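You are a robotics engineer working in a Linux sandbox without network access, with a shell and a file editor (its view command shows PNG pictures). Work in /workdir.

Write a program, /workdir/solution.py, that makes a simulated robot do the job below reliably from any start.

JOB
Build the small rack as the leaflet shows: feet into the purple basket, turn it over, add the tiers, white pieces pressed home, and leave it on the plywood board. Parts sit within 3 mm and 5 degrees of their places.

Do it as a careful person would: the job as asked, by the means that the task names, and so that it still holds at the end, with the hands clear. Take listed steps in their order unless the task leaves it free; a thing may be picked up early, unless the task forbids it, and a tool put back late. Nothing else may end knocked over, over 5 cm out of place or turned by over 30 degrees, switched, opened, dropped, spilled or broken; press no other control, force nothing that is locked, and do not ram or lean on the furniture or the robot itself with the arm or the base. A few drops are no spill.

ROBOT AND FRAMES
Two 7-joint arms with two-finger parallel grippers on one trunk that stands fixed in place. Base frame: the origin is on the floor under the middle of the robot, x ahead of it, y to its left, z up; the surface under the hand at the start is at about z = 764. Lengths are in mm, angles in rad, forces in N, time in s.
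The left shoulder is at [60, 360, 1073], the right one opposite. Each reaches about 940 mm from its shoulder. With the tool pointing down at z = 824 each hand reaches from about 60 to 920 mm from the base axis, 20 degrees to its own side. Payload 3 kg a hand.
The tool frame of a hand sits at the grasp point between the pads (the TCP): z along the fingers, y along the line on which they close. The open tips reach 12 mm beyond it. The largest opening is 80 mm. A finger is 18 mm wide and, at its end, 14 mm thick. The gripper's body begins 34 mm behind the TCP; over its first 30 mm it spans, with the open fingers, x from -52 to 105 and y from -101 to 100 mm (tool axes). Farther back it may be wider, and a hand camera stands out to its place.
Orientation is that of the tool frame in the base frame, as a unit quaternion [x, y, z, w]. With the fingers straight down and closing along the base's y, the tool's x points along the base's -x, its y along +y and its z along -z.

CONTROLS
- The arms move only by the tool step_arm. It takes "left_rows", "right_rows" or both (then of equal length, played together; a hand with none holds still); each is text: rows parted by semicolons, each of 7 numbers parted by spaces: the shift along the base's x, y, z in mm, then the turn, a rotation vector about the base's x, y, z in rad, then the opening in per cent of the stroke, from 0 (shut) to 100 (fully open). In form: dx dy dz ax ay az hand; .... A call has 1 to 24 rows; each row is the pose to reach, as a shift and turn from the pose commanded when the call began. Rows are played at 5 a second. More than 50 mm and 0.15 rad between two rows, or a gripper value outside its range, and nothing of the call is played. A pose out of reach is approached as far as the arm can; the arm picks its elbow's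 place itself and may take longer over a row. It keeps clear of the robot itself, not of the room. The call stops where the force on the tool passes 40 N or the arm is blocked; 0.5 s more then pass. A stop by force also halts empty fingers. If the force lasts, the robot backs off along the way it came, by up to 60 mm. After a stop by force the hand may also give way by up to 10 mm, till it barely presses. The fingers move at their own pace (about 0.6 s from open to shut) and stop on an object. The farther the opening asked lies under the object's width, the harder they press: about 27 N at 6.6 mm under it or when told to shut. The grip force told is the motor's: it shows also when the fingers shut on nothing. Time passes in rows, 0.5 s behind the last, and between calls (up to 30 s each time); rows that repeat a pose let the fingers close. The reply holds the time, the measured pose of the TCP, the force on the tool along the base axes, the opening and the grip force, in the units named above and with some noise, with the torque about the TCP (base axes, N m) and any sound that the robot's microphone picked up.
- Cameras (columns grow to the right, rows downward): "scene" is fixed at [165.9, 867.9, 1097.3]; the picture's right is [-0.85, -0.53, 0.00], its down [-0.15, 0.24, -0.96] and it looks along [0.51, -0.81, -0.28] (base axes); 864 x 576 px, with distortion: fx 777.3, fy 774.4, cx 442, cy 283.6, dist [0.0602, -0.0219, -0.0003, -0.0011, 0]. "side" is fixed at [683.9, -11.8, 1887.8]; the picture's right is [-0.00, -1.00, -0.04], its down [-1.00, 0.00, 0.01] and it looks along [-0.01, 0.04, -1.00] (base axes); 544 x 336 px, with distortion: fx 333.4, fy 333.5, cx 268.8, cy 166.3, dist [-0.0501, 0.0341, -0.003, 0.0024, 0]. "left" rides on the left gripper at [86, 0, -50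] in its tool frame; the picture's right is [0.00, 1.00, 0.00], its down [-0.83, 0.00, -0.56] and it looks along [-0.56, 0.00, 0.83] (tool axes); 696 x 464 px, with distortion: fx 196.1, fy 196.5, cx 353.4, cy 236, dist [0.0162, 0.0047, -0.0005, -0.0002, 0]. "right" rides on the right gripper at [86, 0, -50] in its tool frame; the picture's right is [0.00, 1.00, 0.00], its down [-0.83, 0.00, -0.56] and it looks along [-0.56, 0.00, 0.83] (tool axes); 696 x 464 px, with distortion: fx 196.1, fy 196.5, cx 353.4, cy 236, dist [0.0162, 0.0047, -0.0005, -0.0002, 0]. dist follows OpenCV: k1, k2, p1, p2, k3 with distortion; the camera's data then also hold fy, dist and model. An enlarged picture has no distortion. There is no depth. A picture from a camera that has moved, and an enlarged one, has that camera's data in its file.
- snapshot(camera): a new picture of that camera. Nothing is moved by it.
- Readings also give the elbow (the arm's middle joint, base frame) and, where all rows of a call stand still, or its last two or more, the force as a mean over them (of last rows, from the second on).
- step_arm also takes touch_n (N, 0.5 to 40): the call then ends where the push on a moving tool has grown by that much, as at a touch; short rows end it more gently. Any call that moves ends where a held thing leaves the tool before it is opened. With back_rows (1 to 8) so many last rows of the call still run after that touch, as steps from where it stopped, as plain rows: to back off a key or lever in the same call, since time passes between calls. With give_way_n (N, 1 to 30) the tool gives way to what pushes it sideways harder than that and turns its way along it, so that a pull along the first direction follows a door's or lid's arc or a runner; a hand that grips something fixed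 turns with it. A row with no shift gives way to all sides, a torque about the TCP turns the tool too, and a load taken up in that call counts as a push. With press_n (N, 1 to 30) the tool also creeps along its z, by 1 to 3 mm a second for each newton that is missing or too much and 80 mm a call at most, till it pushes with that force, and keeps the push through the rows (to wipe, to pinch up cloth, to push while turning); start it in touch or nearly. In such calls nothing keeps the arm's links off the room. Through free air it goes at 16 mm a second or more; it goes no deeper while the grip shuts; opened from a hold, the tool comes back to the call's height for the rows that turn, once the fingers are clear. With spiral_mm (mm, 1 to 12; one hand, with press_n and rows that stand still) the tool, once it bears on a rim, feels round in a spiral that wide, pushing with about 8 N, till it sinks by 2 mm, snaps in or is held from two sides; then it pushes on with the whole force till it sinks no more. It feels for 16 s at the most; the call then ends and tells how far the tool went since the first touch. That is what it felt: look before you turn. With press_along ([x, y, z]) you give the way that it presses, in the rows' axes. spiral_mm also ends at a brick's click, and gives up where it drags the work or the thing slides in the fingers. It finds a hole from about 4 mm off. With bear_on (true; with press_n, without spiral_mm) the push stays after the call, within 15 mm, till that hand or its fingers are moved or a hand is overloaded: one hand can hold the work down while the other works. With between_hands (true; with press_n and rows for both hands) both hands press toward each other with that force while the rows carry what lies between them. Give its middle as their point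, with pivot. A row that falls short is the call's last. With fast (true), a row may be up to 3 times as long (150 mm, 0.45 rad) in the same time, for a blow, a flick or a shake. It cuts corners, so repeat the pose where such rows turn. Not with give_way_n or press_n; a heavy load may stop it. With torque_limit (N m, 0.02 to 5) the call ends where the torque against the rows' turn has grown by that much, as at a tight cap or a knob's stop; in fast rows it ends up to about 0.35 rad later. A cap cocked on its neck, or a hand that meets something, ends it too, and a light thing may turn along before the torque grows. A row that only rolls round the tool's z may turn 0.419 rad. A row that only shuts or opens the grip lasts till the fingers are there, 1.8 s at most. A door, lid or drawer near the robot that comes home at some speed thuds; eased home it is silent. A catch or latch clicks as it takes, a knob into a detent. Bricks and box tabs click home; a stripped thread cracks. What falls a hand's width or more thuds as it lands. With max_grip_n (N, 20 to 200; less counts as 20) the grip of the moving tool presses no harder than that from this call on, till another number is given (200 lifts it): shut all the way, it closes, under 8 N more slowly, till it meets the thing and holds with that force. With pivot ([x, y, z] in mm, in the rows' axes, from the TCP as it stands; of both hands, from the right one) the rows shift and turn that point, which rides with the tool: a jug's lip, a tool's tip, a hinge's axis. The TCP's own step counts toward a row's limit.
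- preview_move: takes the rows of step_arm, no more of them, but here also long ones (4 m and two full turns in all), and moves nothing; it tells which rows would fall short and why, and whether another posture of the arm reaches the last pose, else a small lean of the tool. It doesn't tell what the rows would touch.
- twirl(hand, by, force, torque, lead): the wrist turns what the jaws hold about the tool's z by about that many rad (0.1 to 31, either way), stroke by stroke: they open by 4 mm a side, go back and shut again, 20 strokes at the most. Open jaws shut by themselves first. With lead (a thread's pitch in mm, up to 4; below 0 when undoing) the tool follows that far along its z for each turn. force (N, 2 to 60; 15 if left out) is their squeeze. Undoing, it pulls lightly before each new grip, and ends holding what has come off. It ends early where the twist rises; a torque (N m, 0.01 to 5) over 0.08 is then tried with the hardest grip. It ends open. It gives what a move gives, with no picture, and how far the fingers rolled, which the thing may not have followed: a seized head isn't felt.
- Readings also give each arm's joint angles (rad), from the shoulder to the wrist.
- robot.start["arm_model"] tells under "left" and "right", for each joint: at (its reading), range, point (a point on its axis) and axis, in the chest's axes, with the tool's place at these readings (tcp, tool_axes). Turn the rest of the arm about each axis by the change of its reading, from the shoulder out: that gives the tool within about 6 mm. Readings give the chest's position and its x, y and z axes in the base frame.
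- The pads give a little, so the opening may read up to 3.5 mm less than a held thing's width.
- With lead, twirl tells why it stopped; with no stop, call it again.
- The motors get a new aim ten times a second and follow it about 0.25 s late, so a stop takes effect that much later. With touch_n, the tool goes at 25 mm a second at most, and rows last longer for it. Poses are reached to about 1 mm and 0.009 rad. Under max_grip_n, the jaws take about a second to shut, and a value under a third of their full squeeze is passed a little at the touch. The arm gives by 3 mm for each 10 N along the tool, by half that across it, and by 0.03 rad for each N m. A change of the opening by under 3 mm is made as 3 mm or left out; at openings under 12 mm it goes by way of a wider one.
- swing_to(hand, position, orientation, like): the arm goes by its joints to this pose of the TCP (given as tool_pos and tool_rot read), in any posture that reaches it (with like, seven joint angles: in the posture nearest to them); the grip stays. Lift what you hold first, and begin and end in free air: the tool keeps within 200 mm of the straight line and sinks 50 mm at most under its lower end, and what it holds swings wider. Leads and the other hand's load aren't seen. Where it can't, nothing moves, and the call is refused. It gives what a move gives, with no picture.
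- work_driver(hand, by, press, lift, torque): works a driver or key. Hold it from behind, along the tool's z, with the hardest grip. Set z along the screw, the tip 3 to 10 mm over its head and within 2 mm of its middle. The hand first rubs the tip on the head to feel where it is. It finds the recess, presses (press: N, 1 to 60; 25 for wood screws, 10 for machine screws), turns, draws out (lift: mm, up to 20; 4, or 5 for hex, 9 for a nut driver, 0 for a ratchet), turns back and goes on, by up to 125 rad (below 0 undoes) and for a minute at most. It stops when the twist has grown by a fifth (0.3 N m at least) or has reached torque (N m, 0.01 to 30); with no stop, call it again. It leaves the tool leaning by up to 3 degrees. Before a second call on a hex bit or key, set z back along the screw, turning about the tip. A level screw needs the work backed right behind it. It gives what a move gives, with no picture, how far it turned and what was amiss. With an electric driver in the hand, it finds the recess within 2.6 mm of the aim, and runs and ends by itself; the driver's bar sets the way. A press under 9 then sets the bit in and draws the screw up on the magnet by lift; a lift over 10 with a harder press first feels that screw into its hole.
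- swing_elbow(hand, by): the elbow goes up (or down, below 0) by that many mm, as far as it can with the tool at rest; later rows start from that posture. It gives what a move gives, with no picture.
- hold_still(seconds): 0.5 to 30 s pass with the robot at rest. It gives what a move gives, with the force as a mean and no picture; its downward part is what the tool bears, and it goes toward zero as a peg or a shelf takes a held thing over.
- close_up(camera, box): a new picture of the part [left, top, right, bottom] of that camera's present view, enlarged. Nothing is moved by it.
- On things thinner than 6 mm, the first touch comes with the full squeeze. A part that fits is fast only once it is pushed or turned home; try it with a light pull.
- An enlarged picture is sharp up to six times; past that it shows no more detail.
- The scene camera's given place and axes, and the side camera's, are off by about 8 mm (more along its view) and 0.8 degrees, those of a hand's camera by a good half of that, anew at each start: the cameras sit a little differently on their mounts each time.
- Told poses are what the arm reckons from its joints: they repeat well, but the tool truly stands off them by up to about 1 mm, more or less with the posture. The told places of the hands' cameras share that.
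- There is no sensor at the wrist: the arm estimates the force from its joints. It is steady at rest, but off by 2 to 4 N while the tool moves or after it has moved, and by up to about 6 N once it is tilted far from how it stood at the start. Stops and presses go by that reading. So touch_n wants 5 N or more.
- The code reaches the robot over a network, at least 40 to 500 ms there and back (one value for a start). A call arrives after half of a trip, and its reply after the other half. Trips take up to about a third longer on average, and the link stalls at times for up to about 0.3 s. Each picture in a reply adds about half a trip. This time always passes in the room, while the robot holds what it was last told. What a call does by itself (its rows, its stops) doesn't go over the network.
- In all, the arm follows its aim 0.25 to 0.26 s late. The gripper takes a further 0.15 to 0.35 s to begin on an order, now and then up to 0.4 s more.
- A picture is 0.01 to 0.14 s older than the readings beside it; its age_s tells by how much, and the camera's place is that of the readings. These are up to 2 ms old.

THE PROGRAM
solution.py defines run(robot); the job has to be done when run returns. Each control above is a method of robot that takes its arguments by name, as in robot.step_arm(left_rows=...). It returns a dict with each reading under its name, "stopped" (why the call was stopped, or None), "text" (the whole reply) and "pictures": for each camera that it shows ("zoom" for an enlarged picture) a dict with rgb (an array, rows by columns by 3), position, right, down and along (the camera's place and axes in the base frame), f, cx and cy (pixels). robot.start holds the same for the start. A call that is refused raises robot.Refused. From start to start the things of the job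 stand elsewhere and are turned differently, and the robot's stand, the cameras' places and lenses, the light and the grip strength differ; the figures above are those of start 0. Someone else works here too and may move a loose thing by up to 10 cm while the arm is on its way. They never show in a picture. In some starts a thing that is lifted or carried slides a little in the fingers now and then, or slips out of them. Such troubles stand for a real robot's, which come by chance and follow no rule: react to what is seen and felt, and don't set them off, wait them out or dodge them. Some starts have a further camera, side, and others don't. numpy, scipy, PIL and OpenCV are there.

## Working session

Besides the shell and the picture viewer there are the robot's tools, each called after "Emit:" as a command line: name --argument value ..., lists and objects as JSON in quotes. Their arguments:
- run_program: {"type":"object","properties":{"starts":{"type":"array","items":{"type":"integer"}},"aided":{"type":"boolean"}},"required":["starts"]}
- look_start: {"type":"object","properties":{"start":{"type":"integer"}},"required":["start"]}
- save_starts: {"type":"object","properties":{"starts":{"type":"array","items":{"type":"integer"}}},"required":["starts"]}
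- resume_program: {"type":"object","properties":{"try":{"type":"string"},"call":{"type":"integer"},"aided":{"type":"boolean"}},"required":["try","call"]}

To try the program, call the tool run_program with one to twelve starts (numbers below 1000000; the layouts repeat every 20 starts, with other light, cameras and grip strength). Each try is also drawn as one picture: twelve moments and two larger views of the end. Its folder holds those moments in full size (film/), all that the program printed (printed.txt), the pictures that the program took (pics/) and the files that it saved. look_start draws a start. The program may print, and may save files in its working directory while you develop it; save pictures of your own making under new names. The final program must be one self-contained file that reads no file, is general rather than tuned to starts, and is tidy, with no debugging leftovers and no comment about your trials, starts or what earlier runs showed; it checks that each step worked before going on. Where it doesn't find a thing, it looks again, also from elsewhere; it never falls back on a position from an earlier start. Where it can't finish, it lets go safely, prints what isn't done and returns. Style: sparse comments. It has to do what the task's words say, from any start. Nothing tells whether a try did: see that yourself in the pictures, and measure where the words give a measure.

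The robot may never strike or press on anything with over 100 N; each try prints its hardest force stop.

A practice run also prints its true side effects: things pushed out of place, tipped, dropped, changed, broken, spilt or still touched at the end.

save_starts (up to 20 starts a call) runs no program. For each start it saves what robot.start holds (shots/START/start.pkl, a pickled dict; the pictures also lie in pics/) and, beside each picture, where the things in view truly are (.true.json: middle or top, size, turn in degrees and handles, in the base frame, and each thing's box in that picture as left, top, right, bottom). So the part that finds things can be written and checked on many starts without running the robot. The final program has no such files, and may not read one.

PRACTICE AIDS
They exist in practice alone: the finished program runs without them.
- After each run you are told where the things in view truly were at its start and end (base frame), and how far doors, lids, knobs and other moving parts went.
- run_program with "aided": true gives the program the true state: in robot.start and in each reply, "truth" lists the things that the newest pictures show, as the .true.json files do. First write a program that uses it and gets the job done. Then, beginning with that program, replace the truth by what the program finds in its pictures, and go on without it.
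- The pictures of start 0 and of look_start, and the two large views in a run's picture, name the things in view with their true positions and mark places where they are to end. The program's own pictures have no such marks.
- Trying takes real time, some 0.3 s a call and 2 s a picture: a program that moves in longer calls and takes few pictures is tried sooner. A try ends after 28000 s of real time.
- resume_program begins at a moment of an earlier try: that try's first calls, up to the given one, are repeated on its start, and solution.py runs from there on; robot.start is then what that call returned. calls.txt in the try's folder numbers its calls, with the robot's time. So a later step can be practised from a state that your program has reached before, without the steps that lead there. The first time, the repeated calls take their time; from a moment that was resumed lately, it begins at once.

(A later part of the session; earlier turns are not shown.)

```bash
cd /workdir; cat dev/f_bench.py
```

```text
# ---------------------------------------------------------------- knowing where things are

TABLE = 764.0
BOARD_THICKNESS, STAND_HEIGHT = 8.0, 12.0
PIECES = {"foot": 2, "side": 4, "handle": 2}
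STANDING, ON_BOARD, RESTING = (4, 3, 1.5, 1, 0.5, 2), (4, 4, 1, 0.3, 0.3, 2), (5, 5, 6, 1, 1, 2)
GRIPPED = (4, 1.5, 4, 5, 5, 2)
# Views as yaw and tilt of the tool; for calibration also its roll, the distance and a shift sideways.
SEARCH_VIEWS, JOINT_VIEWS = [(-60, -5), (0, -25), (0, 8), (60, -5)], [(-50, 5), (50, 5)]
CALIBRATION_VIEWS = [(0, -10, 0, 330, 0), (0, -5, 0, 200, 0), (0, 12, 0, 250, -90), (55, -5, 0, 230, 0),
                     (15, -25, 20, 230, 0), (-15, -25, -20, 230, 0), (-55, -5, 0, 230, 0), (0, 0, 0, 240, 110)]


def align_lens(lens, views, sightings):
    """Sets the lens's mount so that the poses found in single views agree; returns the common pose."""
    marks = lattice((-90, 90), (-60, 60), (-40, 0), pitch=180)
    seen = [apply(inv(view.T) @ T, marks) for view, T in zip(views, sightings)]

    def misses(v):
        world = apply(sightings[0] @ twist(v[:6]), marks)
        errors = [apply(view.told @ twist(v[6:]), points) - world for view, points in zip(views, seen)]
        return np.r_[np.ravel(errors), v[6:] / np.r_[4, 4, 4, 0.008, 0.008, 0.008]]

    v = least_squares(misses, np.zeros(12), loss="soft_l1", x_scale=np.tile([1, 1, 1, 0.005, 0.005, 0.005], 2)).x
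    lens.fix = twist(v[6:])
    return sightings[0] @ twist(v[:6])


class Bench:
    """What stands on the board, and how the hands get about and look at it."""

    def __init__(self, robot):
        self.arms = Arms(robot)
        self.board, self.level, self.ground = None, TABLE + BOARD_THICKNESS, TABLE + 200
        self.things = []
        self.rng = np.random.default_rng(0)

    def named(self, name):
        return [thing for thing in self.things if thing.name == name]

    def besides(self, *things):
        return [thing for thing in self.things if thing not in things and not thing.lost]

    def load(self, hand):
        return next((thing for thing in self.things if thing.hand == hand), None)

    def nearest_hand(self, point):
        free = [hand for hand in HANDS if not self.load(hand)]
        return min(free, key=lambda hand: np.linalg.norm(self.arms.shoulder[hand] - point))

    def relief(self, margin, *skipped):
        return Relief(self.ground, [thing for thing in self.things if not (thing.hand or thing in skipped)], margin)

    def airspace(self):
        """The relief to travel over: wider and higher while something may lie anywhere."""
        loose = [thing for thing in self.things if not thing.hand]
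        if not any(thing.lost for thing in loose):
            return Relief(self.ground, loose, 16)
        relief = Relief(self.ground, loose, 90)
        relief.heights += 80
        return relief

    def clearance(self, hand, relief, points=None):
        """Function that tells how high the arm and its load pass over the relief at a tool pose."""
        if points is None:
            points, load = hand_points(max(self.arms.gap(hand), self.arms.opening[hand])), self.load(hand)
            if load:
                points = np.vstack([points, apply(load.T, lattice(*load.bounds().T))])

        def height(T):
            forearm = self.arms.limb(hand, T)[:, None] + ARM_GIRTH
            return relief.clearance(np.vstack([apply(T, points), forearm.reshape(-1, 3)]))
        return height

    def travel(self, hand, goal):
        arms, clearance, stops = self.arms, self.clearance(hand, self.airspace()), [goal]
        if any(arms.strain(hand, T) == np.inf for T in subdivide(arms.aim[hand], [goal], 80, 20)[:-1]):
            unwound = pose((arms.aim[hand] + goal)[:3, 3] / 2) @ DOWN
            stops.insert(0, shift(z=max(0.0, HEADROOM - clearance(unwound))) @ unwound)
            LOG("  unwound", hand)
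        for stop in stops:
            stopped = arms.play(hand, *route(arms.aim[hand], stop, clearance))
            if stopped and SHORT in stopped:
                LOG("  short", hand)
                arms.raise_elbow(hand)
                stopped = arms.play(hand, *route(arms.aim[hand], stop, clearance))
            if stopped:
                raise Trouble(stopped)
        if arms.aim[hand][2, 3] - goal[2, 3] > 0.1:
            arms.move(hand, goal, step=10, touch_n=12)

    def descend(self, hand, goal):
        """Travels to a low pose; where the forearm will pass near something, the elbow is raised first."""
        lift = max(0.0, -self.clearance(hand, self.relief(60), NECK_POINTS)(goal))
        self.travel(hand, shift(z=lift) @ goal)
        if lift:
            LOG("  descend", lift)
            self.arms.raise_elbow(hand)
            self.arms.move(hand, goal, step=10, touch_n=12)

    def parking(self, hand):
        middle = 0 if self.board is None else self.board[1, 3]
        return shift(380, 0.5 * middle + SIDE[hand] * 450, self.level + 400) @ DOWN

    def parked(self, hand):
        return apart(self.arms.aim[hand], self.parking(hand))[0] < 15

    def park(self, hand):
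        if not self.parked(hand):
            self.travel(hand, self.parking(hand))
            if self.arms.contortion(hand) > CONTORTED:
                self.arms.relax(hand)
            else:
                self.arms.raise_elbow(hand)

    def make_ready(self, hand, opening):
        self.park(OTHER[hand])
        if self.arms.contortion(hand) > CONTORTED:
            self.park(hand)
        self.arms.opening[hand] = opening

    def peer(self, hand, target, distance, facing, aside=0.0):
        """Takes the hand's camera as near to this view of the target as reach and room allow."""
        T = self.arms.viewpoint(hand, target, distance, facing) @ shift(y=aside)
        clearance = self.clearance(hand, self.airspace())
        back = -(facing @ self.arms.lenses[hand].mount)[:3, 2]
        for _ in range(80):
            if clearance(T) < HEADROOM:
                T = pose(8 * (back + EZ)) @ T
            elif self.arms.stretch(hand, T) > REACH - 30:
                T = shift(*15 * unit(self.arms.shoulder[hand][:2] - T[:2, 3])) @ T
            else:
                break
        self.travel(hand, T)

    def look(self, hand, *bodies):
        return self.arms.close_up(hand, np.vstack([body.corners(self.arms.tools()) for body in bodies]))

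    def scan(self, points, distance, facings):
        """Pictures of these points from several sides."""
        middle, views = (points.min(0) + points.max(0)) / 2, []
        hand = self.nearest_hand(middle)
        self.make_ready(hand, 80)
        for yaw, tilt in facings:
            self.peer(hand, middle + 0.1 * distance * EZ, distance, attitude(yaw + self.rng.uniform(-8, 8), tilt))
            views.append(self.arms.close_up(hand, points))
        return views

    def rests(self):
        return [shift(z=self.level + TUB), shift(z=self.level) @ turn("x", 180)]

    def overview(self):
        """Finds the board, and the baskets roughly; the hands look from elsewhere while that fails."""
        arms = self.arms
        views = {name: arms.view_of(name, picture) for name, picture in arms.robot.start["pictures"].items()}
        for spot in ((600, 200), (500, 400), (700, 150), (450, 170), None):
            own = [views[hand] for hand in HANDS]
            for purple, _ in find_basket(list(views.values()), "purple", (600, 0), (400, 800), self.rests())[:1]:
                board, clearness = find_board(own, purple[:3, 3], self.level)
                guesses = [find_basket(own, colour, board[:3, 3], (330, 580), self.rests()) for colour in COLOURS]
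                LOG("overview", show(board), clearness, [[round(float(q[1]), 2) for q in g] for g in guesses])
                if clearness > 0.5 and all(found and found[0][1] > 0.58 for found in guesses):
                    self.things = [Body(colour, found[0][0]) for colour, found in zip(COLOURS, guesses)]
                    self.board, self.ground = board, np.maximum(Relief.ground(board), self.level + 100)
                    return
            if spot is None:
                raise Trouble("the board with its three baskets was not found")
            for hand in HANDS:
                self.peer(hand, (spot[0], SIDE[hand] * spot[1], TABLE), 400, attitude(tilt=-10))
            views = {name: arms.snapshot(name) for name in views}

    def spot_basket(self, views, basket, near, reach):
        """The match and pose of a basket that rests on the board near this point, upright or not."""
        trials = [(0.0, basket.T)]
        for rest in self.rests():
            for T, _ in find_basket(views, basket.name, near, reach, [rest])[:1]:
                trial = Body(basket.name, T, basket.members)
                offsets = grid(x=(8, 2), y=(8, 2), z=(8, 4), rz=(4, 2))
                trials.append((locate(views, trial, [], offsets, RESTING, 1.5), trial.T))
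        LOG("spot", basket.name, [(round(float(s), 2), show(T)) for s, T in trials[1:]])
        return max(trials, key=first)

    def calibrate(self, hand):
        """Measures how the hand's camera sits on its mount from views of a basket; returns the board's height."""
        lens, views, sightings = self.arms.lenses[hand], [], []
        basket = min(self.things, key=lambda thing: np.linalg.norm(thing.T[:2, 3] - self.arms.shoulder[hand][:2]))
        for yaw, tilt, roll, distance, aside in CALIBRATION_VIEWS * 3:
            self.peer(hand, basket.corners().mean(0), distance, attitude(yaw, tilt, roll), aside)
            view, trial = self.look(hand, basket), Body(basket.name, basket.T)
            share = locate([view], trial, [], grid(x=(12, 2), y=(12, 2), z=(9, 3), rz=(3, 1.5)), RESTING, 1.5)
            LOG("calibrate", hand, show(trial.T), share)
            if share < 0.65:
                views, sightings = [], []
                basket.T = self.spot_basket([self.arms.snapshot(hand)], basket, basket.middle(), 150)[1]
                continue
            views.append(view)
            sightings.append(trial.T)
            basket.T = sightings[0]
            if len(views) == len(CALIBRATION_VIEWS):
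                basket.T = levelled(align_lens(lens, views, sightings))
                share = match(fit(views, [basket], [(5, 5, 5, 0.05, 0.05, 2)], [], [lens], (2.5, 1.5, 1, 1)))
                LOG("calibrated", hand, show(basket.T), share, (untwist(lens.fix) * np.r_[1, 1, 1, 1e3, 1e3, 1e3]).round(1))
                if share > 0.68:
                    return basket.corners()[:, 2].min()
                views, sightings = [], []
        raise Trouble("the %s camera could not be set right" % hand)

    def sweep(self, hand, yaw):
        """Pictures of this hand's half of the board."""
        spots = apply(self.board, [(x, 0, 0) for x in (-380, -240, -100, 100, 240, 380)])
        part, views = lattice((-170, 170), (-170, 170), (0, 100), pitch=400), []
        for spot in sorted(spots, key=lambda spot: -SIDE[hand] * spot[1])[:3]:
            self.peer(hand, spot, 330, attitude(yaw, -15))
            views.append(self.arms.close_up(hand, apply(pose(spot, self.board[:3, :3]), part)))
        return views

    def spot_pieces(self, views):
        """Finds the white pieces that stand in the stands."""
        self.things, guesses = [thing for thing in self.things if thing.name in COLOURS], []
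        for T in find_standing(views, self.board, self.level + STAND_HEIGHT):
            trials, offsets = [Body(kind, T) for kind in POST], grid(x=(30, 2), y=(1.5, 1.5), rz=(3, 1.5))
            shares = [locate(views, trial, self.things, offsets, STANDING, 1.5, 2) for trial in trials]
            LOG("piece", show(T), np.round(shares, 2))
            if max(shares) > 0.55:
                guesses.append(trials[np.argmax(shares)])
        shares = {piece: match(fit(views, [piece], [STANDING], self.things + guesses)) for piece in guesses}
        LOG("pieces", [(piece.name, round(float(share), 2)) for piece, share in shares.items()])
        for piece in sorted(guesses, key=shares.get, reverse=True):
            if shares[piece] > 0.65 and len(self.named(piece.name)) < PIECES[piece.name]:
                self.things.append(piece)

    def survey(self):
        self.overview()
        views, levels = [], []
        for hand in HANDS:
            self.park(OTHER[hand])
            levels.append(self.calibrate(hand))
            views += self.sweep(hand, 0)
        self.level = self.board[2, 3] = np.mean(levels)
        for yaw in (25, -25, 10, None):
            for basket in self.things[:3]:
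                share, basket.T = self.spot_basket(views, basket, basket.middle(), 150)
                basket.lost = share < 0.6
            self.spot_pieces(views)
            if all(len(self.named(kind)) == count for kind, count in PIECES.items()):
                break
            if yaw is None:
                raise Trouble("not all white pieces were found")
            views = []
            for hand in HANDS:
                self.park(OTHER[hand])
                views += self.sweep(hand, yaw)
        self.board = find_board(views, self.board[:3, 3], self.level)[0]
        self.ground = Relief.ground(self.board, self.things[3:])
        LOG("board", show(self.board))

    def confirm(self, view, thing):
        """Refines the pose of a thing that should be where it was last seen."""
        before, spread = thing.T, FREE if thing.fallen else STANDING if thing.name in POST else ON_BOARD
        offsets = scatter(3000, 2.5, 2.5) if thing.fallen else grid(x=(8, 1.3), y=(8, 1.3), rz=(4, 1.3))
        share = locate([view], thing, self.things, offsets, spread)
        LOG("confirm", thing.name, show(thing.T), share, view.name)
        DRAW(view, [thing], self.things, thing.name)
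        if share < 0.6:
            thing.T, thing.lost = before, True
            raise Trouble("the %s part is not where it was" % thing.name)

    def confirm_held(self, view, thing):
        """Measures how the thing sits in the fingers."""
        members = [(shape, thing.T @ place) for shape, place in thing.members]

        def tried(start, offsets, blur, count):
            trial = Body(thing.name, start, members)
            trial.hand = thing.hand
            return locate([view], trial, self.besides(thing), offsets, GRIPPED, blur, count), trial.T

        fine = grid(x=(4, 1.3), y=(1.5, 1.5), z=(4, 2), rx=(8, 1.6), ry=(4, 2))
        trials = [tried(np.eye(4), fine, 1.2, 3)]
        if trials[0][0] < 0.8:
            coarse = grid(x=(10, 2), z=(16, 2), rx=(6, 6), ry=(15, 2.5))
            trials += [tried(shift(x=x) @ turn("y", angle), coarse, 2.0, 1)
                       for x in range(-60, 61, 20) for angle in (-25, 0, 25)]
            trials += [tried(T, fine, 1.2, 3) for _, T in sorted(trials[1:], key=first)[-2:]]
        share, slide = max(trials, key=lambda trial: trial[0] + 0.03 * (trial is trials[0]))
        LOG("held", thing.name, show(slide), np.round([t[0] for t in trials[:1]] + sorted(t[0] for t in trials[1:])[-3:], 2), view.name)
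        if share < (0.5 if alike(slide, np.eye(4), 6, 8) else 0.62):
            thing.lost = True
            raise Trouble("the %s part was not made out in the hand" % thing.name)
        thing.T = slide @ thing.T
        DRAW(view, [thing], self.things, "held")

    def review(self, views):
        """Notes where baskets in these pictures have been nudged to."""
        for basket in self.besides():
            if basket.name in COLOURS and not (basket.hand or basket.fallen):
                before = basket.T
                share = locate(views, basket, self.things, grid(x=(24, 3), y=(24, 3), rz=(12, 3)), ON_BOARD, 2.0)
                LOG("review", basket.name, show(basket.T), share)
                basket.T = basket.T if share > 0.72 else before

    def sight(self, thing, near, distance, reach, hints):
        """The match and pose of the thing in new pictures of the space around this point."""
        spans = (-reach, reach), (-reach, reach), (self.level, 2 * near[2] - self.level)
        views = self.scan(lattice(*spans, pitch=500) + near * [1, 1, 0], distance, SEARCH_VIEWS)
        if not hints:
            self.review(views)
        trials = [self.spot_basket(views, thing, near, reach) if thing.name in COLOURS else (0.0, thing.T)]
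        if trials[0][0] < 0.8:
            trials.append(find_anyhow(views, thing, self.besides(thing), self.board, near, reach, hints or [thing.T]))
        share, T = max(trials, key=first)
        LOG("sight", thing.name, show(T), share, views[0].name)
        DRAW(views[2], [Body(thing.name, T, thing.members)], self.besides(thing), "sight")
        return share, T

    def refind(self, thing):
        """Looks for a lost thing around its last place, and then all over the board."""
        last = np.r_[thing.middle()[:2], self.level + 40]
        spots = apply(self.board, [(x, 0, 40) for x in (-300, 0, 300)])
        for near in [last] + sorted(spots, key=lambda spot: np.linalg.norm(spot - last)):
            share, T = self.sight(thing, near, 330, 210, [])
            if share > 0.35:
                share, T = self.sight(thing, apply(T, thing.bounds().mean(0)), 210, 100, [T])
            if share > (0.62 if thing.name in POST else 0.72):
                thing.lost, thing.fallen = False, thing.name in POST or not is_level(T, 3)
                thing.T = T if thing.fallen else levelled(T)
                return
        raise Trouble("the %s part was not found again" % thing.name)
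```

```bash
cd /workdir; cat dev/g_handle.py
```

```text
# ---------------------------------------------------------------- taking, passing on and putting down

STANCE = BOSS + POST["foot"]
HANDOVER, LEAST_GAP = 200.0, 18.0
Way = namedtuple("Way", "cost hand grip opening")


def possible(option):
    return option[0] < np.inf


def cheapest(options, default=None):
    return min(filter(possible, options), key=first, default=default)


@cache
def hand_tree(opening):
    return cKDTree(hand_points(opening))


def hands_apart(giving, taking):
    """The least gap between two hands at these grips on one thing, and as either of them backs off."""
    between, gap = inv(giving.T) @ taking.T, 60.0
    tree, points = hand_tree(giving.width + 16), hand_tree(taking.width + 24).data
    for T in (between, between @ shift(z=-50), shift(z=50) @ between):
        if gap > LEAST_GAP:
            gap = min(gap, tree.query(apply(T, points), distance_upper_bound=gap)[0].min())
    return gap


class Handler(Bench):
    def __init__(self, robot):
        super().__init__(robot)
        self.attempt, self.failed = [], []

    def effort(self, hand, T, rise=0.0, clearance=None):
        """How awkward this tool pose is, with room to rise from it; infinite where it can't be taken."""
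        strain = max(self.arms.strain(hand, shift(z=z) @ T) for z in {0.0, rise})
        failures = sum(hand == other and np.less(apart(T, F), (12, 20)).all() for other, F in self.failed)
        if strain == np.inf or failures > 1 or (clearance and clearance(T) < 3):
            return np.inf
        return strain + 30 * failures

    def placing(self, thing, target):
        """Function that tells the effort of bringing the thing to the target by a grip, and which way round."""
        relief = self.relief(6, thing)

        def best(hand, grip):
            clearance, turns = self.clearance(hand, relief, HOUSING_POINTS), (np.eye(4), HALF_TURN) * grip.seats
            return cheapest([(self.effort(hand, target @ T @ grip.T, 50, clearance), T) for T in turns], (np.inf, None))
        return best

    def ways_to_take(self, thing):
        """Each way in which a hand can get at the thing from above."""
        own, ground, relief, wide = thing.cloud(), Relief(self.ground, [], 0), self.relief(6), self.relief(24)
        near = np.vstack([body.cloud() for body in self.besides(thing)] + [np.zeros((0, 3))])
        near = near[np.linalg.norm(near[:, :2] - thing.middle()[:2], axis=1) < 300]
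        ways = []
        for grip in thing.grips():
            T = thing.T @ grip.T
            if lean(T @ DOWN) > 50:
                continue
            around, itself = apply(inv(T), near), apply(inv(T), own)
            for spare in (24, 16, 9) if not in_the_way(around, grip.width, 0, 2.5) else ():
                opening = min(grip.width + spare, 80)
                if not (in_the_way(around, opening, spare / 8, 2.5) or in_the_way(itself, opening, 1, 3)
                        or ground.clearance(apply(T, hand_points(opening))) < 1.5):
                    for hand in HANDS:
                        effort = self.effort(hand, T, 110, self.clearance(hand, relief, NECK_POINTS))
                        effort += 15 * (self.clearance(hand, wide, NECK_POINTS)(T) < 0)
                        ways.append(Way(grip.cost + effort + 24 - spare + 0.2 * lean(T @ DOWN), hand, grip, opening))
                    break
        return list(filter(possible, ways))

    def meeting_pose(self, giver, between, load):
        """The effort and the giver's tool pose at which the hands best meet with this relative pose."""
        taker, relief = OTHER[giver], self.relief(16)
        hubs = apply(between, -TOOL_LENGTH * EZ) + TOOL_LENGTH * EZ
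        facing = pose(R=Rotation.align_vectors(-SIDE[giver] * EY, unit(hubs))[0].as_matrix())
        stops = [(giver, np.eye(4)), (taker, between), (taker, between @ shift(z=-130)), (giver, shift(z=-90))]

        def effort(W):
            total = 0.0
            for hand, T in stops:
                total += self.effort(hand, W @ T) / 2 if total < np.inf else 0
            middle = apply(W, load.mean(0))
            leverage, off_board = np.linalg.norm(middle[:2] - W[:2, 3]), abs(middle[0] - self.board[0, 3])
            return total + 0.1 * W[2, 3] + 0.35 * leverage + 0.2 * off_board

        def lifted(W):
            heights = [self.clearance(hand, relief, hand_points(60))(W @ T) for hand, T in stops]
            return shift(z=max(0.0, HEADROOM + 10 - min(heights + [relief.clearance(apply(W, load))]))) @ W

        turns = [turn("z", yaw) @ turn("x", pitch) @ turn("y", roll) @ facing @ pose(-load.mean(0))
                 for yaw, pitch, roll in product((0, -20, 20), (0, -20, 20), range(0, 360, 30))]
        spots = [shift(self.board[0, 3] - back, self.board[1, 3] - aside, self.level + 240)
                 for back in (20, 70, 130) for aside in (0, 100, 200)]
        turns.sort(key=lambda T: effort(shift(550, 50, self.level + 300) @ T))
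        poses = [lifted(spot @ T) for spot in spots for T in turns[:6]]
        return cheapest([(effort(W), W) for W in poses], (np.inf, None))

    def handover(self, thing, ways, target):
        """The best of these ways to hold the thing for passing it on: effort, way, taker's grip, giver's pose."""
        placing, cloud = self.placing(thing, target), apply(inv(thing.T), thing.cloud())
        grips = [grip for grip in thing.grips()
                 if not in_the_way(apply(inv(grip.T), cloud), min(grip.width + 24, 80), 1, 3)]
        final = {hand: [(grip.cost + placing(hand, grip)[0], grip) for grip in grips] for hand in HANDS}
        final = {hand: sorted(filter(possible, final[hand]), key=first) for hand in HANDS}

        def onward(hand):
            """Grips from which the other hand can take the thing in its turn."""
            lasts = final[OTHER[hand]][::3]
            return [(grip.cost + HANDOVER, grip) for grip in grips
                    if grip.width < 30 and any(hands_apart(grip, last) > 2 * LEAST_GAP for _, last in lasts)]

        for takers in (final.get, onward):
            takes, options = {hand: takers(OTHER[hand]) for hand in {way.hand for way in ways}}, []
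            pairs = [(way.cost + cost, way, grip) for way in ways for cost, grip in takes[way.hand]]
            pairs = [(cost + 3 * max(0.0, 40 - gap), way, grip) for cost, way, grip in sorted(pairs, key=first)[:3000]
                     if (gap := hands_apart(way.grip, grip)) > LEAST_GAP]
            for cost, way, grip in sorted(pairs, key=first)[:16]:
                back = inv(way.grip.T)
                effort, W = self.meeting_pose(way.hand, back @ grip.T, apply(back, lattice(*thing.bounds().T)))
                options.append((cost + effort, way, grip, W))
            if cheapest(options):
                return cheapest(options)
        return None

    def take(self, thing, target):
        """Picks the thing up in the way that serves best, or draws it out if it lies where no grip fits."""
        ways, placing = self.ways_to_take(thing), self.placing(thing, target)
        option = (cheapest((way.cost + placing(way.hand, way.grip)[0], way) for way in ways)
                  or self.handover(thing, ways, target) or cheapest((way.cost, way) for way in ways))
        if option:
            self.pick(thing, option[1])
        else:
            self.draw_out(thing)

    def strokes(self, thing):
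        """Each way to draw the thing along under shut fingertips: cost, hand, first tool pose and shift."""
        points, relief, tight = thing.cloud(), self.relief(4, thing), self.relief(0, thing)
        clearances = {hand: self.clearance(hand, relief, hand_points(0)) for hand in HANDS}
        spots, middle = self.rng.choice(points[points[:, 2] > self.level + 7], 40), points.mean(0)
        for bearing in range(0, 360, 20):
            shifts = [pose(length * turn("z", bearing)[:3, 0]) for length in (0, 80, 25, 50)]
            moved = Body(thing.name, shifts[1] @ thing.T, thing.members)
            on_board = np.all(np.abs(apply(inv(self.board), moved.middle())[:2]) < np.divide(BOARD, 2) - 35)
            if on_board and min(tight.clearance(apply(S, points)) for S in shifts[1:]) > -4:
                gain = 12 * np.sqrt(len(self.ways_to_take(moved)))
                for hand, spot, (yaw, tilt) in product(HANDS, spots, ((180, 20), (0, -35), (0, -48))):
                    T = pose(spot) @ attitude(bearing + yaw, tilt) @ shift(-9 * np.sign(tilt), 0, -12)
                    if all(self.effort(hand, S @ T, 60, clearances[hand]) < np.inf for S in shifts):
                        yield self.effort(hand, T) + 2 * np.linalg.norm((spot - middle)[:2]) - gain, hand, T, shifts[1]

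    def draw_out(self, thing):
        arms, thing.lost = self.arms, True
        option = cheapest(self.strokes(thing))
        if not option:
            raise Trouble("no hand can get at the %s part" % thing.name)
        _, hand, T, stroke = option
        LOG("DRAW OUT", hand, thing.name, show(thing.T), show(T @ DOWN), show(stroke), option[0])
        self.attempt = [(hand, T)]
        self.make_ready(hand, 0)
        self.descend(hand, shift(z=max(thing.corners()[:, 2].max() + 24 - T[2, 3], 12)) @ T)
        arms.play(hand, shift(z=-3) @ T, step=4, touch_n=5)
        arms.move(hand, shift(z=-2.5) @ arms.aim[hand], pushing=True)
        arms.play(hand, stroke @ arms.aim[hand], step=4, touch_n=15, pushing=True)
        arms.move(hand, shift(z=60) @ arms.aim[hand], step=15)
        thing.T = stroke @ thing.T

    def close_in(self, hand, T):
        """Brings the open fingers round a thing, stopping at a touch, and shuts them."""
        self.arms.move(hand, T @ shift(z=-24), rest=0)
        stopped = self.arms.play(hand, T, step=6, touch_n=10)
        if stopped and apart(T, self.arms.tool(hand))[0] > 4:
            raise Trouble(stopped)
        self.arms.grip(hand)
        LOG("gap", self.arms.gap(hand))

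    def pick(self, thing, way):
        arms, hand, grip = self.arms, way.hand, way.grip
        LOG("PICK", hand, thing.name, show(thing.T @ grip.T @ DOWN), show(grip.T), grip[1:], way.opening, way.cost, arms.now["t"])
        self.attempt = [(hand, thing.T @ grip.T)]
        self.make_ready(hand, way.opening)
        clearance = self.clearance(hand, self.relief(4))
        back = next((back for back in (42, 80, 120) if clearance(thing.T @ grip.T @ shift(z=-back)) > 0), 160)
        self.descend(hand, thing.T @ grip.T @ shift(z=-back))
        if back > 42:
            arms.move(hand, thing.T @ grip.T @ shift(z=-42), step=15)
        self.confirm(self.look(hand, thing), thing)
        self.close_in(hand, thing.T @ grip.T)
        thing.T, thing.hand, thing.grip = inv(arms.tool(hand)) @ thing.T, hand, grip
        arms.move(hand, shift(z=16) @ arms.aim[hand], step=6)
        if thing.fallen:
            arms.move(hand, shift(z=40) @ arms.aim[hand], step=15)
            self.confirm_held(self.look(hand, thing), thing)
        thing.fallen = thing.jammed = False

    def hand_over(self, thing, grip, meeting):
        arms, giver, taker = self.arms, thing.hand, OTHER[thing.hand]
        LOG("HAND OVER", giver, thing.name, show(meeting), show(meeting @ thing.T @ grip.T), show(grip.T), arms.now["t"])
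        self.attempt = [(giver, meeting), (taker, meeting @ thing.T @ grip.T)]
        self.park(taker)
        self.travel(giver, meeting)
        arms.opening[taker] = grip.width + 24
        self.travel(taker, thing.world(arms.tools()) @ grip.T @ shift(z=-130))
        self.confirm_held(self.look(taker, thing), thing)
        arms.move(taker, thing.world(arms.tools()) @ grip.T @ shift(z=-40), step=25)
        self.confirm_held(self.look(taker, thing), thing)
        self.close_in(taker, thing.world(arms.tools()) @ grip.T)
        opening = thing.grip.width + 16
        thing.T, thing.hand, thing.grip = inv(arms.tool(taker)) @ thing.world(arms.tools()), taker, grip
        arms.jaws(giver, opening)
        arms.move(giver, arms.aim[giver] @ shift(z=-90), step=25)
        self.park(giver)

    def let_go(self, thing):
        arms, hand = self.arms, thing.hand
        thing.T, thing.hand = arms.tool(hand) @ thing.T, None
        arms.jaws(hand, thing.grip.width + 13)
        arms.move(hand, arms.aim[hand] @ shift(z=-42), step=15)

    def room(self, thing):
        """Function that tells how wide the free band of board is around the thing at a pose."""
        chart, outline = Relief.chart, lattice(*thing.bounds().T[:2], (0, 0))
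        free = chart.fill(np.zeros(chart.shape, np.uint8), box(*BOARD, self.board), 1)
        free[self.relief(8, thing).heights > self.level + 4] = 0
        band = chart.cell * cv2.distanceTransform(free, cv2.DIST_L2, 3)
        return lambda T: sample(band, chart.cells(apply(T, outline))[None]).min()

    def free_spot(self, thing, hands):
        """A roomy place on the board, handy for these hands and clear of the wrists that fetch the other things."""
        room, others = self.room(thing), np.array([body.middle() for body in self.besides(thing)] + [(0, 0, 0)])
        wrists = np.vstack([self.arms.limb(HANDS[int(p[1] < self.board[1, 3])], pose(p) @ DOWN)[:6] for p in others])
        half_size = thing.bounds()[1, :2]

        def cost(T):
            stretch = max(self.arms.stretch(hand, pose(T[:3, 3] + 350 * EZ) @ DOWN) for hand in hands)
            distance = np.linalg.norm((others - T[:3, 3])[:, :2], axis=1).min()
            passage = np.linalg.norm(np.maximum(np.abs(apply(inv(T), wrists)[:, :2]) - half_size, 0), axis=1).min()
            return stretch - 20 * min(room(T), 22) - 1.5 * min(distance, 230) - 3 * min(passage, 115)
        spots = lattice(*[(60 - size / 2, size / 2 - 60) for size in BOARD], (0, 0), pitch=10)
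        return min((pose(spot) @ turn("z", 90) for spot in apply(self.board, spots)), key=cost)

    def set_down(self, thing, rest):
        """Lowers the held thing to this pose till it bears on the board, and lets go."""
        arms, hand = self.arms, thing.hand
        self.attempt = [(hand, rest @ inv(thing.T))]
        self.descend(hand, shift(z=50) @ rest @ inv(thing.T))
        if not thing.lost:
            self.confirm_held(self.look(hand, thing), thing)
            arms.move(hand, shift(z=8) @ rest @ inv(thing.T), step=20)
        stopped = arms.play(hand, shift(z=-6) @ rest @ inv(thing.T), step=2, touch_n=5)
        LOG("set down", stopped, show(arms.tool(hand) @ thing.T))
        if stopped and SHORT in stopped:
            raise Trouble(stopped)
        self.let_go(thing)
        thing.T = rest

    def set_aside(self, thing):
        """Lays the held thing on a free spot, as low as it can lie in this grip."""
        hand, spot, options = thing.hand, self.free_spot(thing, [thing.hand]), []
        clearance = self.clearance(hand, self.relief(6), HOUSING_POINTS)
        self.park(OTHER[hand])
        for angles in product((0, -90, 90), range(-40, 41, 10), range(-20, 21, 10)):
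            T = attitude(*angles)
            corners, middle = thing.corners({hand: T}), thing.middle({hand: T})
            T = shift(*spot[:2, 3] - middle[:2], self.level - corners[:, 2].min()) @ T
            options.append((self.effort(hand, T, 50, clearance) + 3 * (middle[2] - corners[:, 2].min()), T))
        option = cheapest(options)
        if not option:
            raise Trouble("there is no place to put the %s part" % thing.name)
        LOG("SET ASIDE", thing.name, show(option[1] @ thing.T))
        self.set_down(thing, option[1] @ thing.T)
        thing.lost = True

    def recover(self):
        """Takes stock after a trouble: notes what has left the hands, and draws the empty ones back."""
        arms = self.arms
        self.failed += self.attempt
        arms.pause()
        for hand in HANDS:
            thing = self.load(hand)
            if thing and hand not in arms.gripping:
                thing.T, thing.hand, thing.lost = arms.tool(hand) @ thing.T, None, True
                LOG("DROPPED", thing.name, show(thing.T), arms.heard)
        for hand in HANDS:
            if not self.load(hand) and not self.parked(hand):
                arms.jaws(hand, max(arms.opening[hand], arms.gap(hand) + 12 * (hand in arms.gripping)))
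                arms.play(hand, arms.aim[hand] @ shift(z=-45), step=15)
        for hand in HANDS:
            if arms.contortion(hand) > 2 * CONTORTED:
                self.park(hand)
```

```bash
cd /workdir; cat dev/h_build.py; cat dev/dbg.py
```

```text
# ---------------------------------------------------------------- building the rack

TIER = POST["side"] + BOSS
SEATED = (2, 2, 4, 3, 3, 1)
MOST_ACTIONS, MOST_TROUBLES = 90, 12


def end_places(z, flipped=False):
    return [shift(end * SOCKET_X, 0, z) @ turn("x", 180 * flipped) @ turn("z", -90) for end in (1, -1)]


# The leaflet's stages: what goes onto the purple basket, and where in that basket's frame.
STAGES = [("foot", end_places(-BOSS, True)), ("side", end_places(0)), ("pink", [shift(z=TIER)]),
          ("side", end_places(TIER)), ("blue", [shift(z=2 * TIER)]), ("handle", end_places(2 * TIER))]
Step = namedtuple("Step", "stage name place")
STEPS = [Step(stage, name, place) for stage, (name, places) in enumerate(STAGES) for place in places]


class Builder(Handler):
    def __init__(self, robot):
        super().__init__(robot)
        self.rack, self.todo = None, list(STEPS)

    def due(self):
        return [step for step in self.todo if step.stage == self.todo[0].stage]

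    def choose(self):
        """The step to do next and its part; the parts of a kind are shared out over all their places."""
        steps = [step for step in self.todo if step.name == self.todo[0].name]
        parts, due = self.named(steps[0].name), len(self.due())
        costs = np.zeros((len(steps), len(parts)))
        for j, part in enumerate(parts):
            ways = self.ways_to_take(part)
            for i, step in enumerate(steps):
                placing = self.placing(part, self.rack.T @ step.place)
                costs[i, j] = min([way.cost + min(placing(way.hand, way.grip)[0], HANDOVER) for way in ways] + [1e4])
                costs[i, j] -= 2e4 * (i < due and part.fallen)
        i, j = min((pair for pair in zip(*linear_sum_assignment(costs)) if pair[0] < due), key=costs.__getitem__)
        LOG("choose", costs.round().tolist(), i, j)
        return steps[i], parts[j]

    def push(self, hand, home, limit):
        """Pushes down towards this tool pose till it snaps home or resists; returns the height left and the force."""
        arms = self.arms
        arms.heard, idle = "", arms.force(hand)[2]
        arms.move(hand, shift(z=9) @ home, step=2.5, pushing=True)
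        for _ in range(16):
            off, force = arms.tool(hand)[:3, 3] - home[:3, 3], arms.force(hand)[2] - idle
            LOG("  push", off.round(1), arms.force(hand).round(0), arms.heard)
            snapped = "snap" in arms.heard and off[2] < 1 and force > 12
            if snapped or off[2] < -2.5 or force > (limit if off[2] < 8.5 else 10):
                break
            down = np.clip((limit + 1.5 - force) * 0.55, 1, 4)
            if arms.play(hand, shift(*-0.8 * off[:2], -down) @ arms.aim[hand], step=2, pushing=True):
                break
        arms.play(hand, arms.tool(hand), step=8, pushing=True)
        return off[2], force

    def seat(self, thing, place):
        """Sets the held thing into this place on the rack."""
        arms, rack, hand = self.arms, self.rack, thing.hand

        def home():
            return rack.T @ place @ inv(thing.T)

        LOG("SEAT", hand, thing.name, show(home() @ DOWN), arms.stretch(hand, home()), arms.now["t"])
        self.attempt = [(hand, home())]
        self.park(OTHER[hand])
        # A basket hides the rack from the hand's camera unless it is held to one side.
        is_basket = thing.name in COLOURS
        aside = is_basket * 65 * unit(rack.T[:2, 3] - home()[:2, 3])
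        below = Body(rack.name, rack.T @ shift(z=max(place[2, 3] - TIER * is_basket, 0)))
        self.travel(hand, shift(*aside, 45 + 8 * is_basket) @ home())
        for far, height in ((True, 17), (False, 14)):
            view = self.look(hand, thing, below)
            self.confirm_held(view, thing)
            if far or not is_basket:
                self.confirm(view, rack)
            if far and is_basket:
                arms.move(hand, shift(z=48) @ home(), step=25, rest=0)
            arms.move(hand, shift(z=height) @ home(), step=12)
        limit, depth = (10, 4) if is_basket else (32, 8)
        left, force = self.push(hand, home(), limit)
        seated = -2.5 < left < depth
        if not seated and force > 8:
            # It may have slid in the fingers; a piece that is in its sockets would lift the basket with it.
            self.confirm_held(self.look(hand, thing, below), thing)
            seated = alike(thing.world(arms.tools()), rack.T @ place, depth, 6)
        if not seated:
            arms.move(hand, shift(z=30) @ arms.aim[hand], step=10)
            raise Trouble("the %s part did not go into its place" % thing.name)
        self.let_go(thing)

    def misfit(self, part, place):
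        """The part's pegs or sockets, and how far each is seen to stand off its place on the rack."""
        rack = self.rack
        whole = Body(rack.name, rack.T, rack.members + [(SHAPES[part.name], place)])
        below = Body(rack.name, rack.T @ shift(z=max(place[2, 3] - TIER * (part.name in COLOURS), 0)))
        views = self.scan(np.vstack([part.corners(), below.corners()]), 200, JOINT_VIEWS)
        locate(views, whole, self.besides(rack, part), grid(x=(8, 1.6), y=(8, 1.6), rz=(4, 2)), ON_BOARD)
        rack.T, part.T = whole.T, whole.T @ place
        locate(views, part, self.things, grid(z=(10, 2), ry=(4, 2), rx=(3, 3)), SEATED)
        tally = fit(views, [part, rack], [SEATED, ON_BOARD], self.things)
        LOG("misfit", part.name, show(inv(rack.T @ place) @ part.T), match(tally[0]), match(tally[1]), show(rack.T), views[0].name)
        DRAW(views[0], [part, rack], self.things, "misfit")
        part.lost, rack.lost = match(tally[0]) < 0.55, match(tally[1]) < 0.55
        if part.lost or rack.lost:
            raise Trouble("the %s part is not seen in its place" % part.name)
        joints = box(2 * SOCKET_Y, 0) if part.name in POST else box(2 * SOCKET_X, 2 * SOCKET_Y)
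        return joints, apply(inv(rack.T @ place) @ part.T, joints) - joints

    def press(self, spot):
        """Presses with shut fingers on this spot, a pose with its x along a rail or rim; returns the height left."""
        arms, relief = self.arms, self.relief(6)
        poses = [spot @ shift(z=12 + 0.1 * tilt) @ attitude(yaw, tilt) for yaw in (0, 180) for tilt in (-20, 0, 20)]
        clearances = {hand: self.clearance(hand, relief, HOUSING_POINTS) for hand in HANDS}
        option = cheapest((self.effort(hand, T, 40, clearances[hand]) + lean(T @ DOWN), hand, T)
                          for hand in HANDS for T in poses)
        if not option:
            raise Trouble("no hand can press there")
        _, hand, home = option
        LOG("PRESS", hand, show(home @ DOWN))
        self.make_ready(hand, 0)
        self.travel(hand, shift(z=25) @ home)
        left, _ = self.push(hand, home, 34)
        arms.move(hand, shift(z=40) @ home, step=15)
        return left

    def secure(self, part, step):
        """Sees that a part in its place is home, pressing it further if need be, and counts it to the rack."""
        tolerance = 1.8
        for last in (False, False, True):
            joints, off = self.misfit(part, step.place)
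            heights, aside = off[:, 2], np.linalg.norm(off[:, :2], axis=1).max()
            if heights.max() < tolerance and aside < 2.5:
                break
            missed = heights.max() > PEG - 1 or aside > 5
            if missed or last:
                part.jammed = missed or part.name in COLOURS
                raise Trouble("the %s part is not home" % part.name)
            high, place = joints[heights.argmax(), 0], self.rack.T @ step.place
            if part.name in COLOURS:
                self.press(place @ shift(x=high) @ turn("z", 90))
            elif self.press(place @ shift(0.4 * high * (part.name != "handle"), 0, RAIL[part.name])) < 1:
                tolerance = 3.0
        self.things.remove(part)
        self.rack.members.append((SHAPES[part.name], step.place))
        self.todo = [other for other in self.todo if other is not step]

    def stands(self):
        T = self.rack.T
        return not self.rack.hand and lean(T) < 3 and abs(T[2, 3] - self.level - STANCE) < 5

    def well_placed(self):
        top = pose(self.rack.T[:3, 3] + 280 * EZ) @ DOWN
        handy = min(self.arms.stretch(hand, top) for hand in HANDS) < REACH - 20
        return self.stands() and handy and self.room(self.rack)(self.rack.T) > 0

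    def target(self, thing):
        if thing is self.rack:
            return shift(z=STANCE) @ self.free_spot(thing, HANDS)
        return self.rack.T @ thing.step.place

    def deliver(self, thing):
        """Brings the held thing to its place, or to the other hand where this one can't."""
        hand, target, grip = thing.hand, self.target(thing), thing.grip._replace(T=inv(thing.T))
        effort, way_round = self.placing(thing, target)(hand, grip)
        if effort < np.inf and thing is self.rack:
            self.set_down(thing, target @ way_round)
            self.confirm(self.look(hand, thing), thing)
        elif effort < np.inf:
            self.seat(thing, thing.step.place @ way_round)
        elif option := self.handover(thing, [Way(0, hand, grip, 0)], target):
            self.hand_over(thing, *option[2:])
        else:
            self.set_aside(thing)

    def advance(self):
        """Does the next thing that the state of the work calls for."""
        rack, self.attempt = self.rack, []
        held = next((thing for thing in self.things if thing.hand), None)
        lost = next((thing for thing in self.things if thing.lost), None)
        placed = [(part, step) for step in self.due() for part in self.named(step.name)
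                  if not part.jammed and alike(part.T, rack.T @ step.place, 10, 12)]
        if held and held.lost:
            self.set_aside(held)
        elif lost:
            self.refind(lost)
        elif held:
            self.deliver(held)
        elif placed:
            self.secure(*placed[0])
        elif len(rack.members) == 3 and not self.well_placed():
            self.take(rack, self.target(rack))
        elif len(rack.members) > 3 and not self.stands():
            raise Trouble("the rack does not stand")
        else:
            step, part = self.choose()
            part.step = step
            self.take(part, self.target(part))

    def build(self):
        self.survey()
        self.rack, troubles, upset = self.named("purple")[0], 0, False
        for _ in range(MOST_ACTIONS):
            if not self.todo or troubles > MOST_TROUBLES:
                break
            try:
                if upset:
                    self.recover()
                upset = False
                self.advance()
            except (Trouble, self.arms.robot.Refused) as trouble:
                print("Trouble: %s" % trouble)
                LOG("TROUBLE", trouble, self.arms.heard)
                troubles, upset = troubles + 1, True

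    def wind_up(self):
        """Leaves the hands empty and clear."""
        for _ in range(3):
            try:
                if self.todo:
                    self.recover()
                for thing in self.things:
                    if thing.hand:
                        thing.lost = True
                        self.set_aside(thing)
                for hand in HANDS:
                    self.park(hand)
                return
            except (Trouble, self.arms.robot.Refused) as trouble:
                print("Trouble: %s" % trouble)

    def report(self):
        if self.todo:
            return "Not done, still to be fitted: " + ", ".join(step.name for step in self.todo)
        corners = apply(inv(self.board) @ self.rack.T, box(2 * SOCKET_X, 2 * SOCKET_Y))
        if not (self.stands() and np.all(np.abs(corners[:, :2]) < np.divide(BOARD, 2))):
            return "Not done: the rack is built, but does not stand on the board."
        return "The rack is built and stands on the board."


def run(robot):
    builder = Builder(robot)
    STATE(builder)
    try:
        builder.build()
    except (Trouble, robot.Refused) as trouble:
        print("Trouble: %s" % trouble)
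    builder.wind_up()
    print(builder.report())
    LOG("end", builder.arms.now["t"], round(time.time() - T00))


def overlay(view,bodies,others=(),scale=1.5):
    im=cv2.resize(view.picture['rgb'][...,::-1],None,fx=scale,fy=scale,interpolation=cv2.INTER_CUBIC)
    for b in bodies:
        pts,n,cs=view.visible_edges(b,list(bodies)+list(others))
        if len(pts)==0: continue
        uv=view.project(apply(b.world(view.tools),pts)); pl,st=view.contrast(uv,n,3)
        ok=((np.abs(pl)<1.3)&(st>0.15)).any(1)&view.coloured(uv,cs)
        for a,g in zip(uv,ok): cv2.circle(im,tuple(int(v) for v in ((a+.5)*scale-.5)*16),int(13*scale),(0,255,0) if g else (0,0,255),-1,cv2.LINE_AA,4)
    return im
def show(T):
    e=Rotation.from_matrix(T[:3,:3]).as_euler('ZYX',degrees=True)
    return '[%.1f %.1f %.1f | %.1f %.1f %.1f]'%(*T[:3,3],*e)
import pickle,time,os,warnings
warnings.filterwarnings('ignore',message='Gimbal')
NV=[0]; T00=time.time(); LOGF=[]; KEPT={}; BUILDER=[]; LAST=[None]
def LOG(*a):
    if not LOGF: LOGF.append(open('log.txt','w',buffering=1))
    print(*[round(float(x),2) if isinstance(x,(float,np.floating)) else x for x in a],file=LOGF[0])
_note=Arms.note
def note(s,r):
    LAST[0]=r; return _note(s,r)
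Arms.note=note
def TRACE(a,h):
    r=LAST[0]
    extra=[l for l in r['text'].split('\n') if l and not l.startswith(('left_','right_','chest','t:','left joints','right joints'))]
    e=a.tool(h)[:3,3]-a.aim[h][:3,3]; an=np.degrees(rotvec(a.tool(h)@inv(a.aim[h])))
    LOG('      #%d t%.0f %s p%s e%s a%s F%s gap%.1f st%.0f w%s q%s'%(a.robot._n-1,r['t'],h[0],np.round(r[h+'_tool_pos']),e.round(1),an.round(1),np.round(r[h+'_contact_force']),r[h+'_finger_gap'],a.stretch(h,a.tool(h)),a.wrist_angles(h,a.tool(h)).round(),np.round(np.degrees(r[h+'_joint angles']))),'EXTRA %s'%extra if extra else '')
_view_of=Arms.view_of
def view_of(s,cam,pic):
    v=_view_of(s,cam,pic)
    NV[0]+=1; v.name='v%03d_%s'%(NV[0],cam)
    things=[(b.name,b.T,b.hand,[([k for k in SHAPES if SHAPES[k] is q][0],p) for q,p in b.members],b.lost) for b in BUILDER[0].things] if BUILDER else []
    pickle.dump(dict(picture=v.picture,tools=v.tools,gaps={h:s.gap(h) for h in HANDS},cam=cam,fix=v.lens.fix,gains=v.lens.gains,things=things,board=BUILDER[0].board if BUILDER else None,truth=(LAST[0] or {}).get('truth')),open(v.name+'.pkl','wb'))
    return v
Arms.view_of=view_of
def DRAW(v,bodies,others=(),tag=''):
    cv2.imwrite(v.name+'_'+tag+'.jpg',overlay(v,bodies,others,1.25))
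def STATE(b): BUILDER[:]=[b]
np.set_printoptions(suppress=True,linewidth=200)
```

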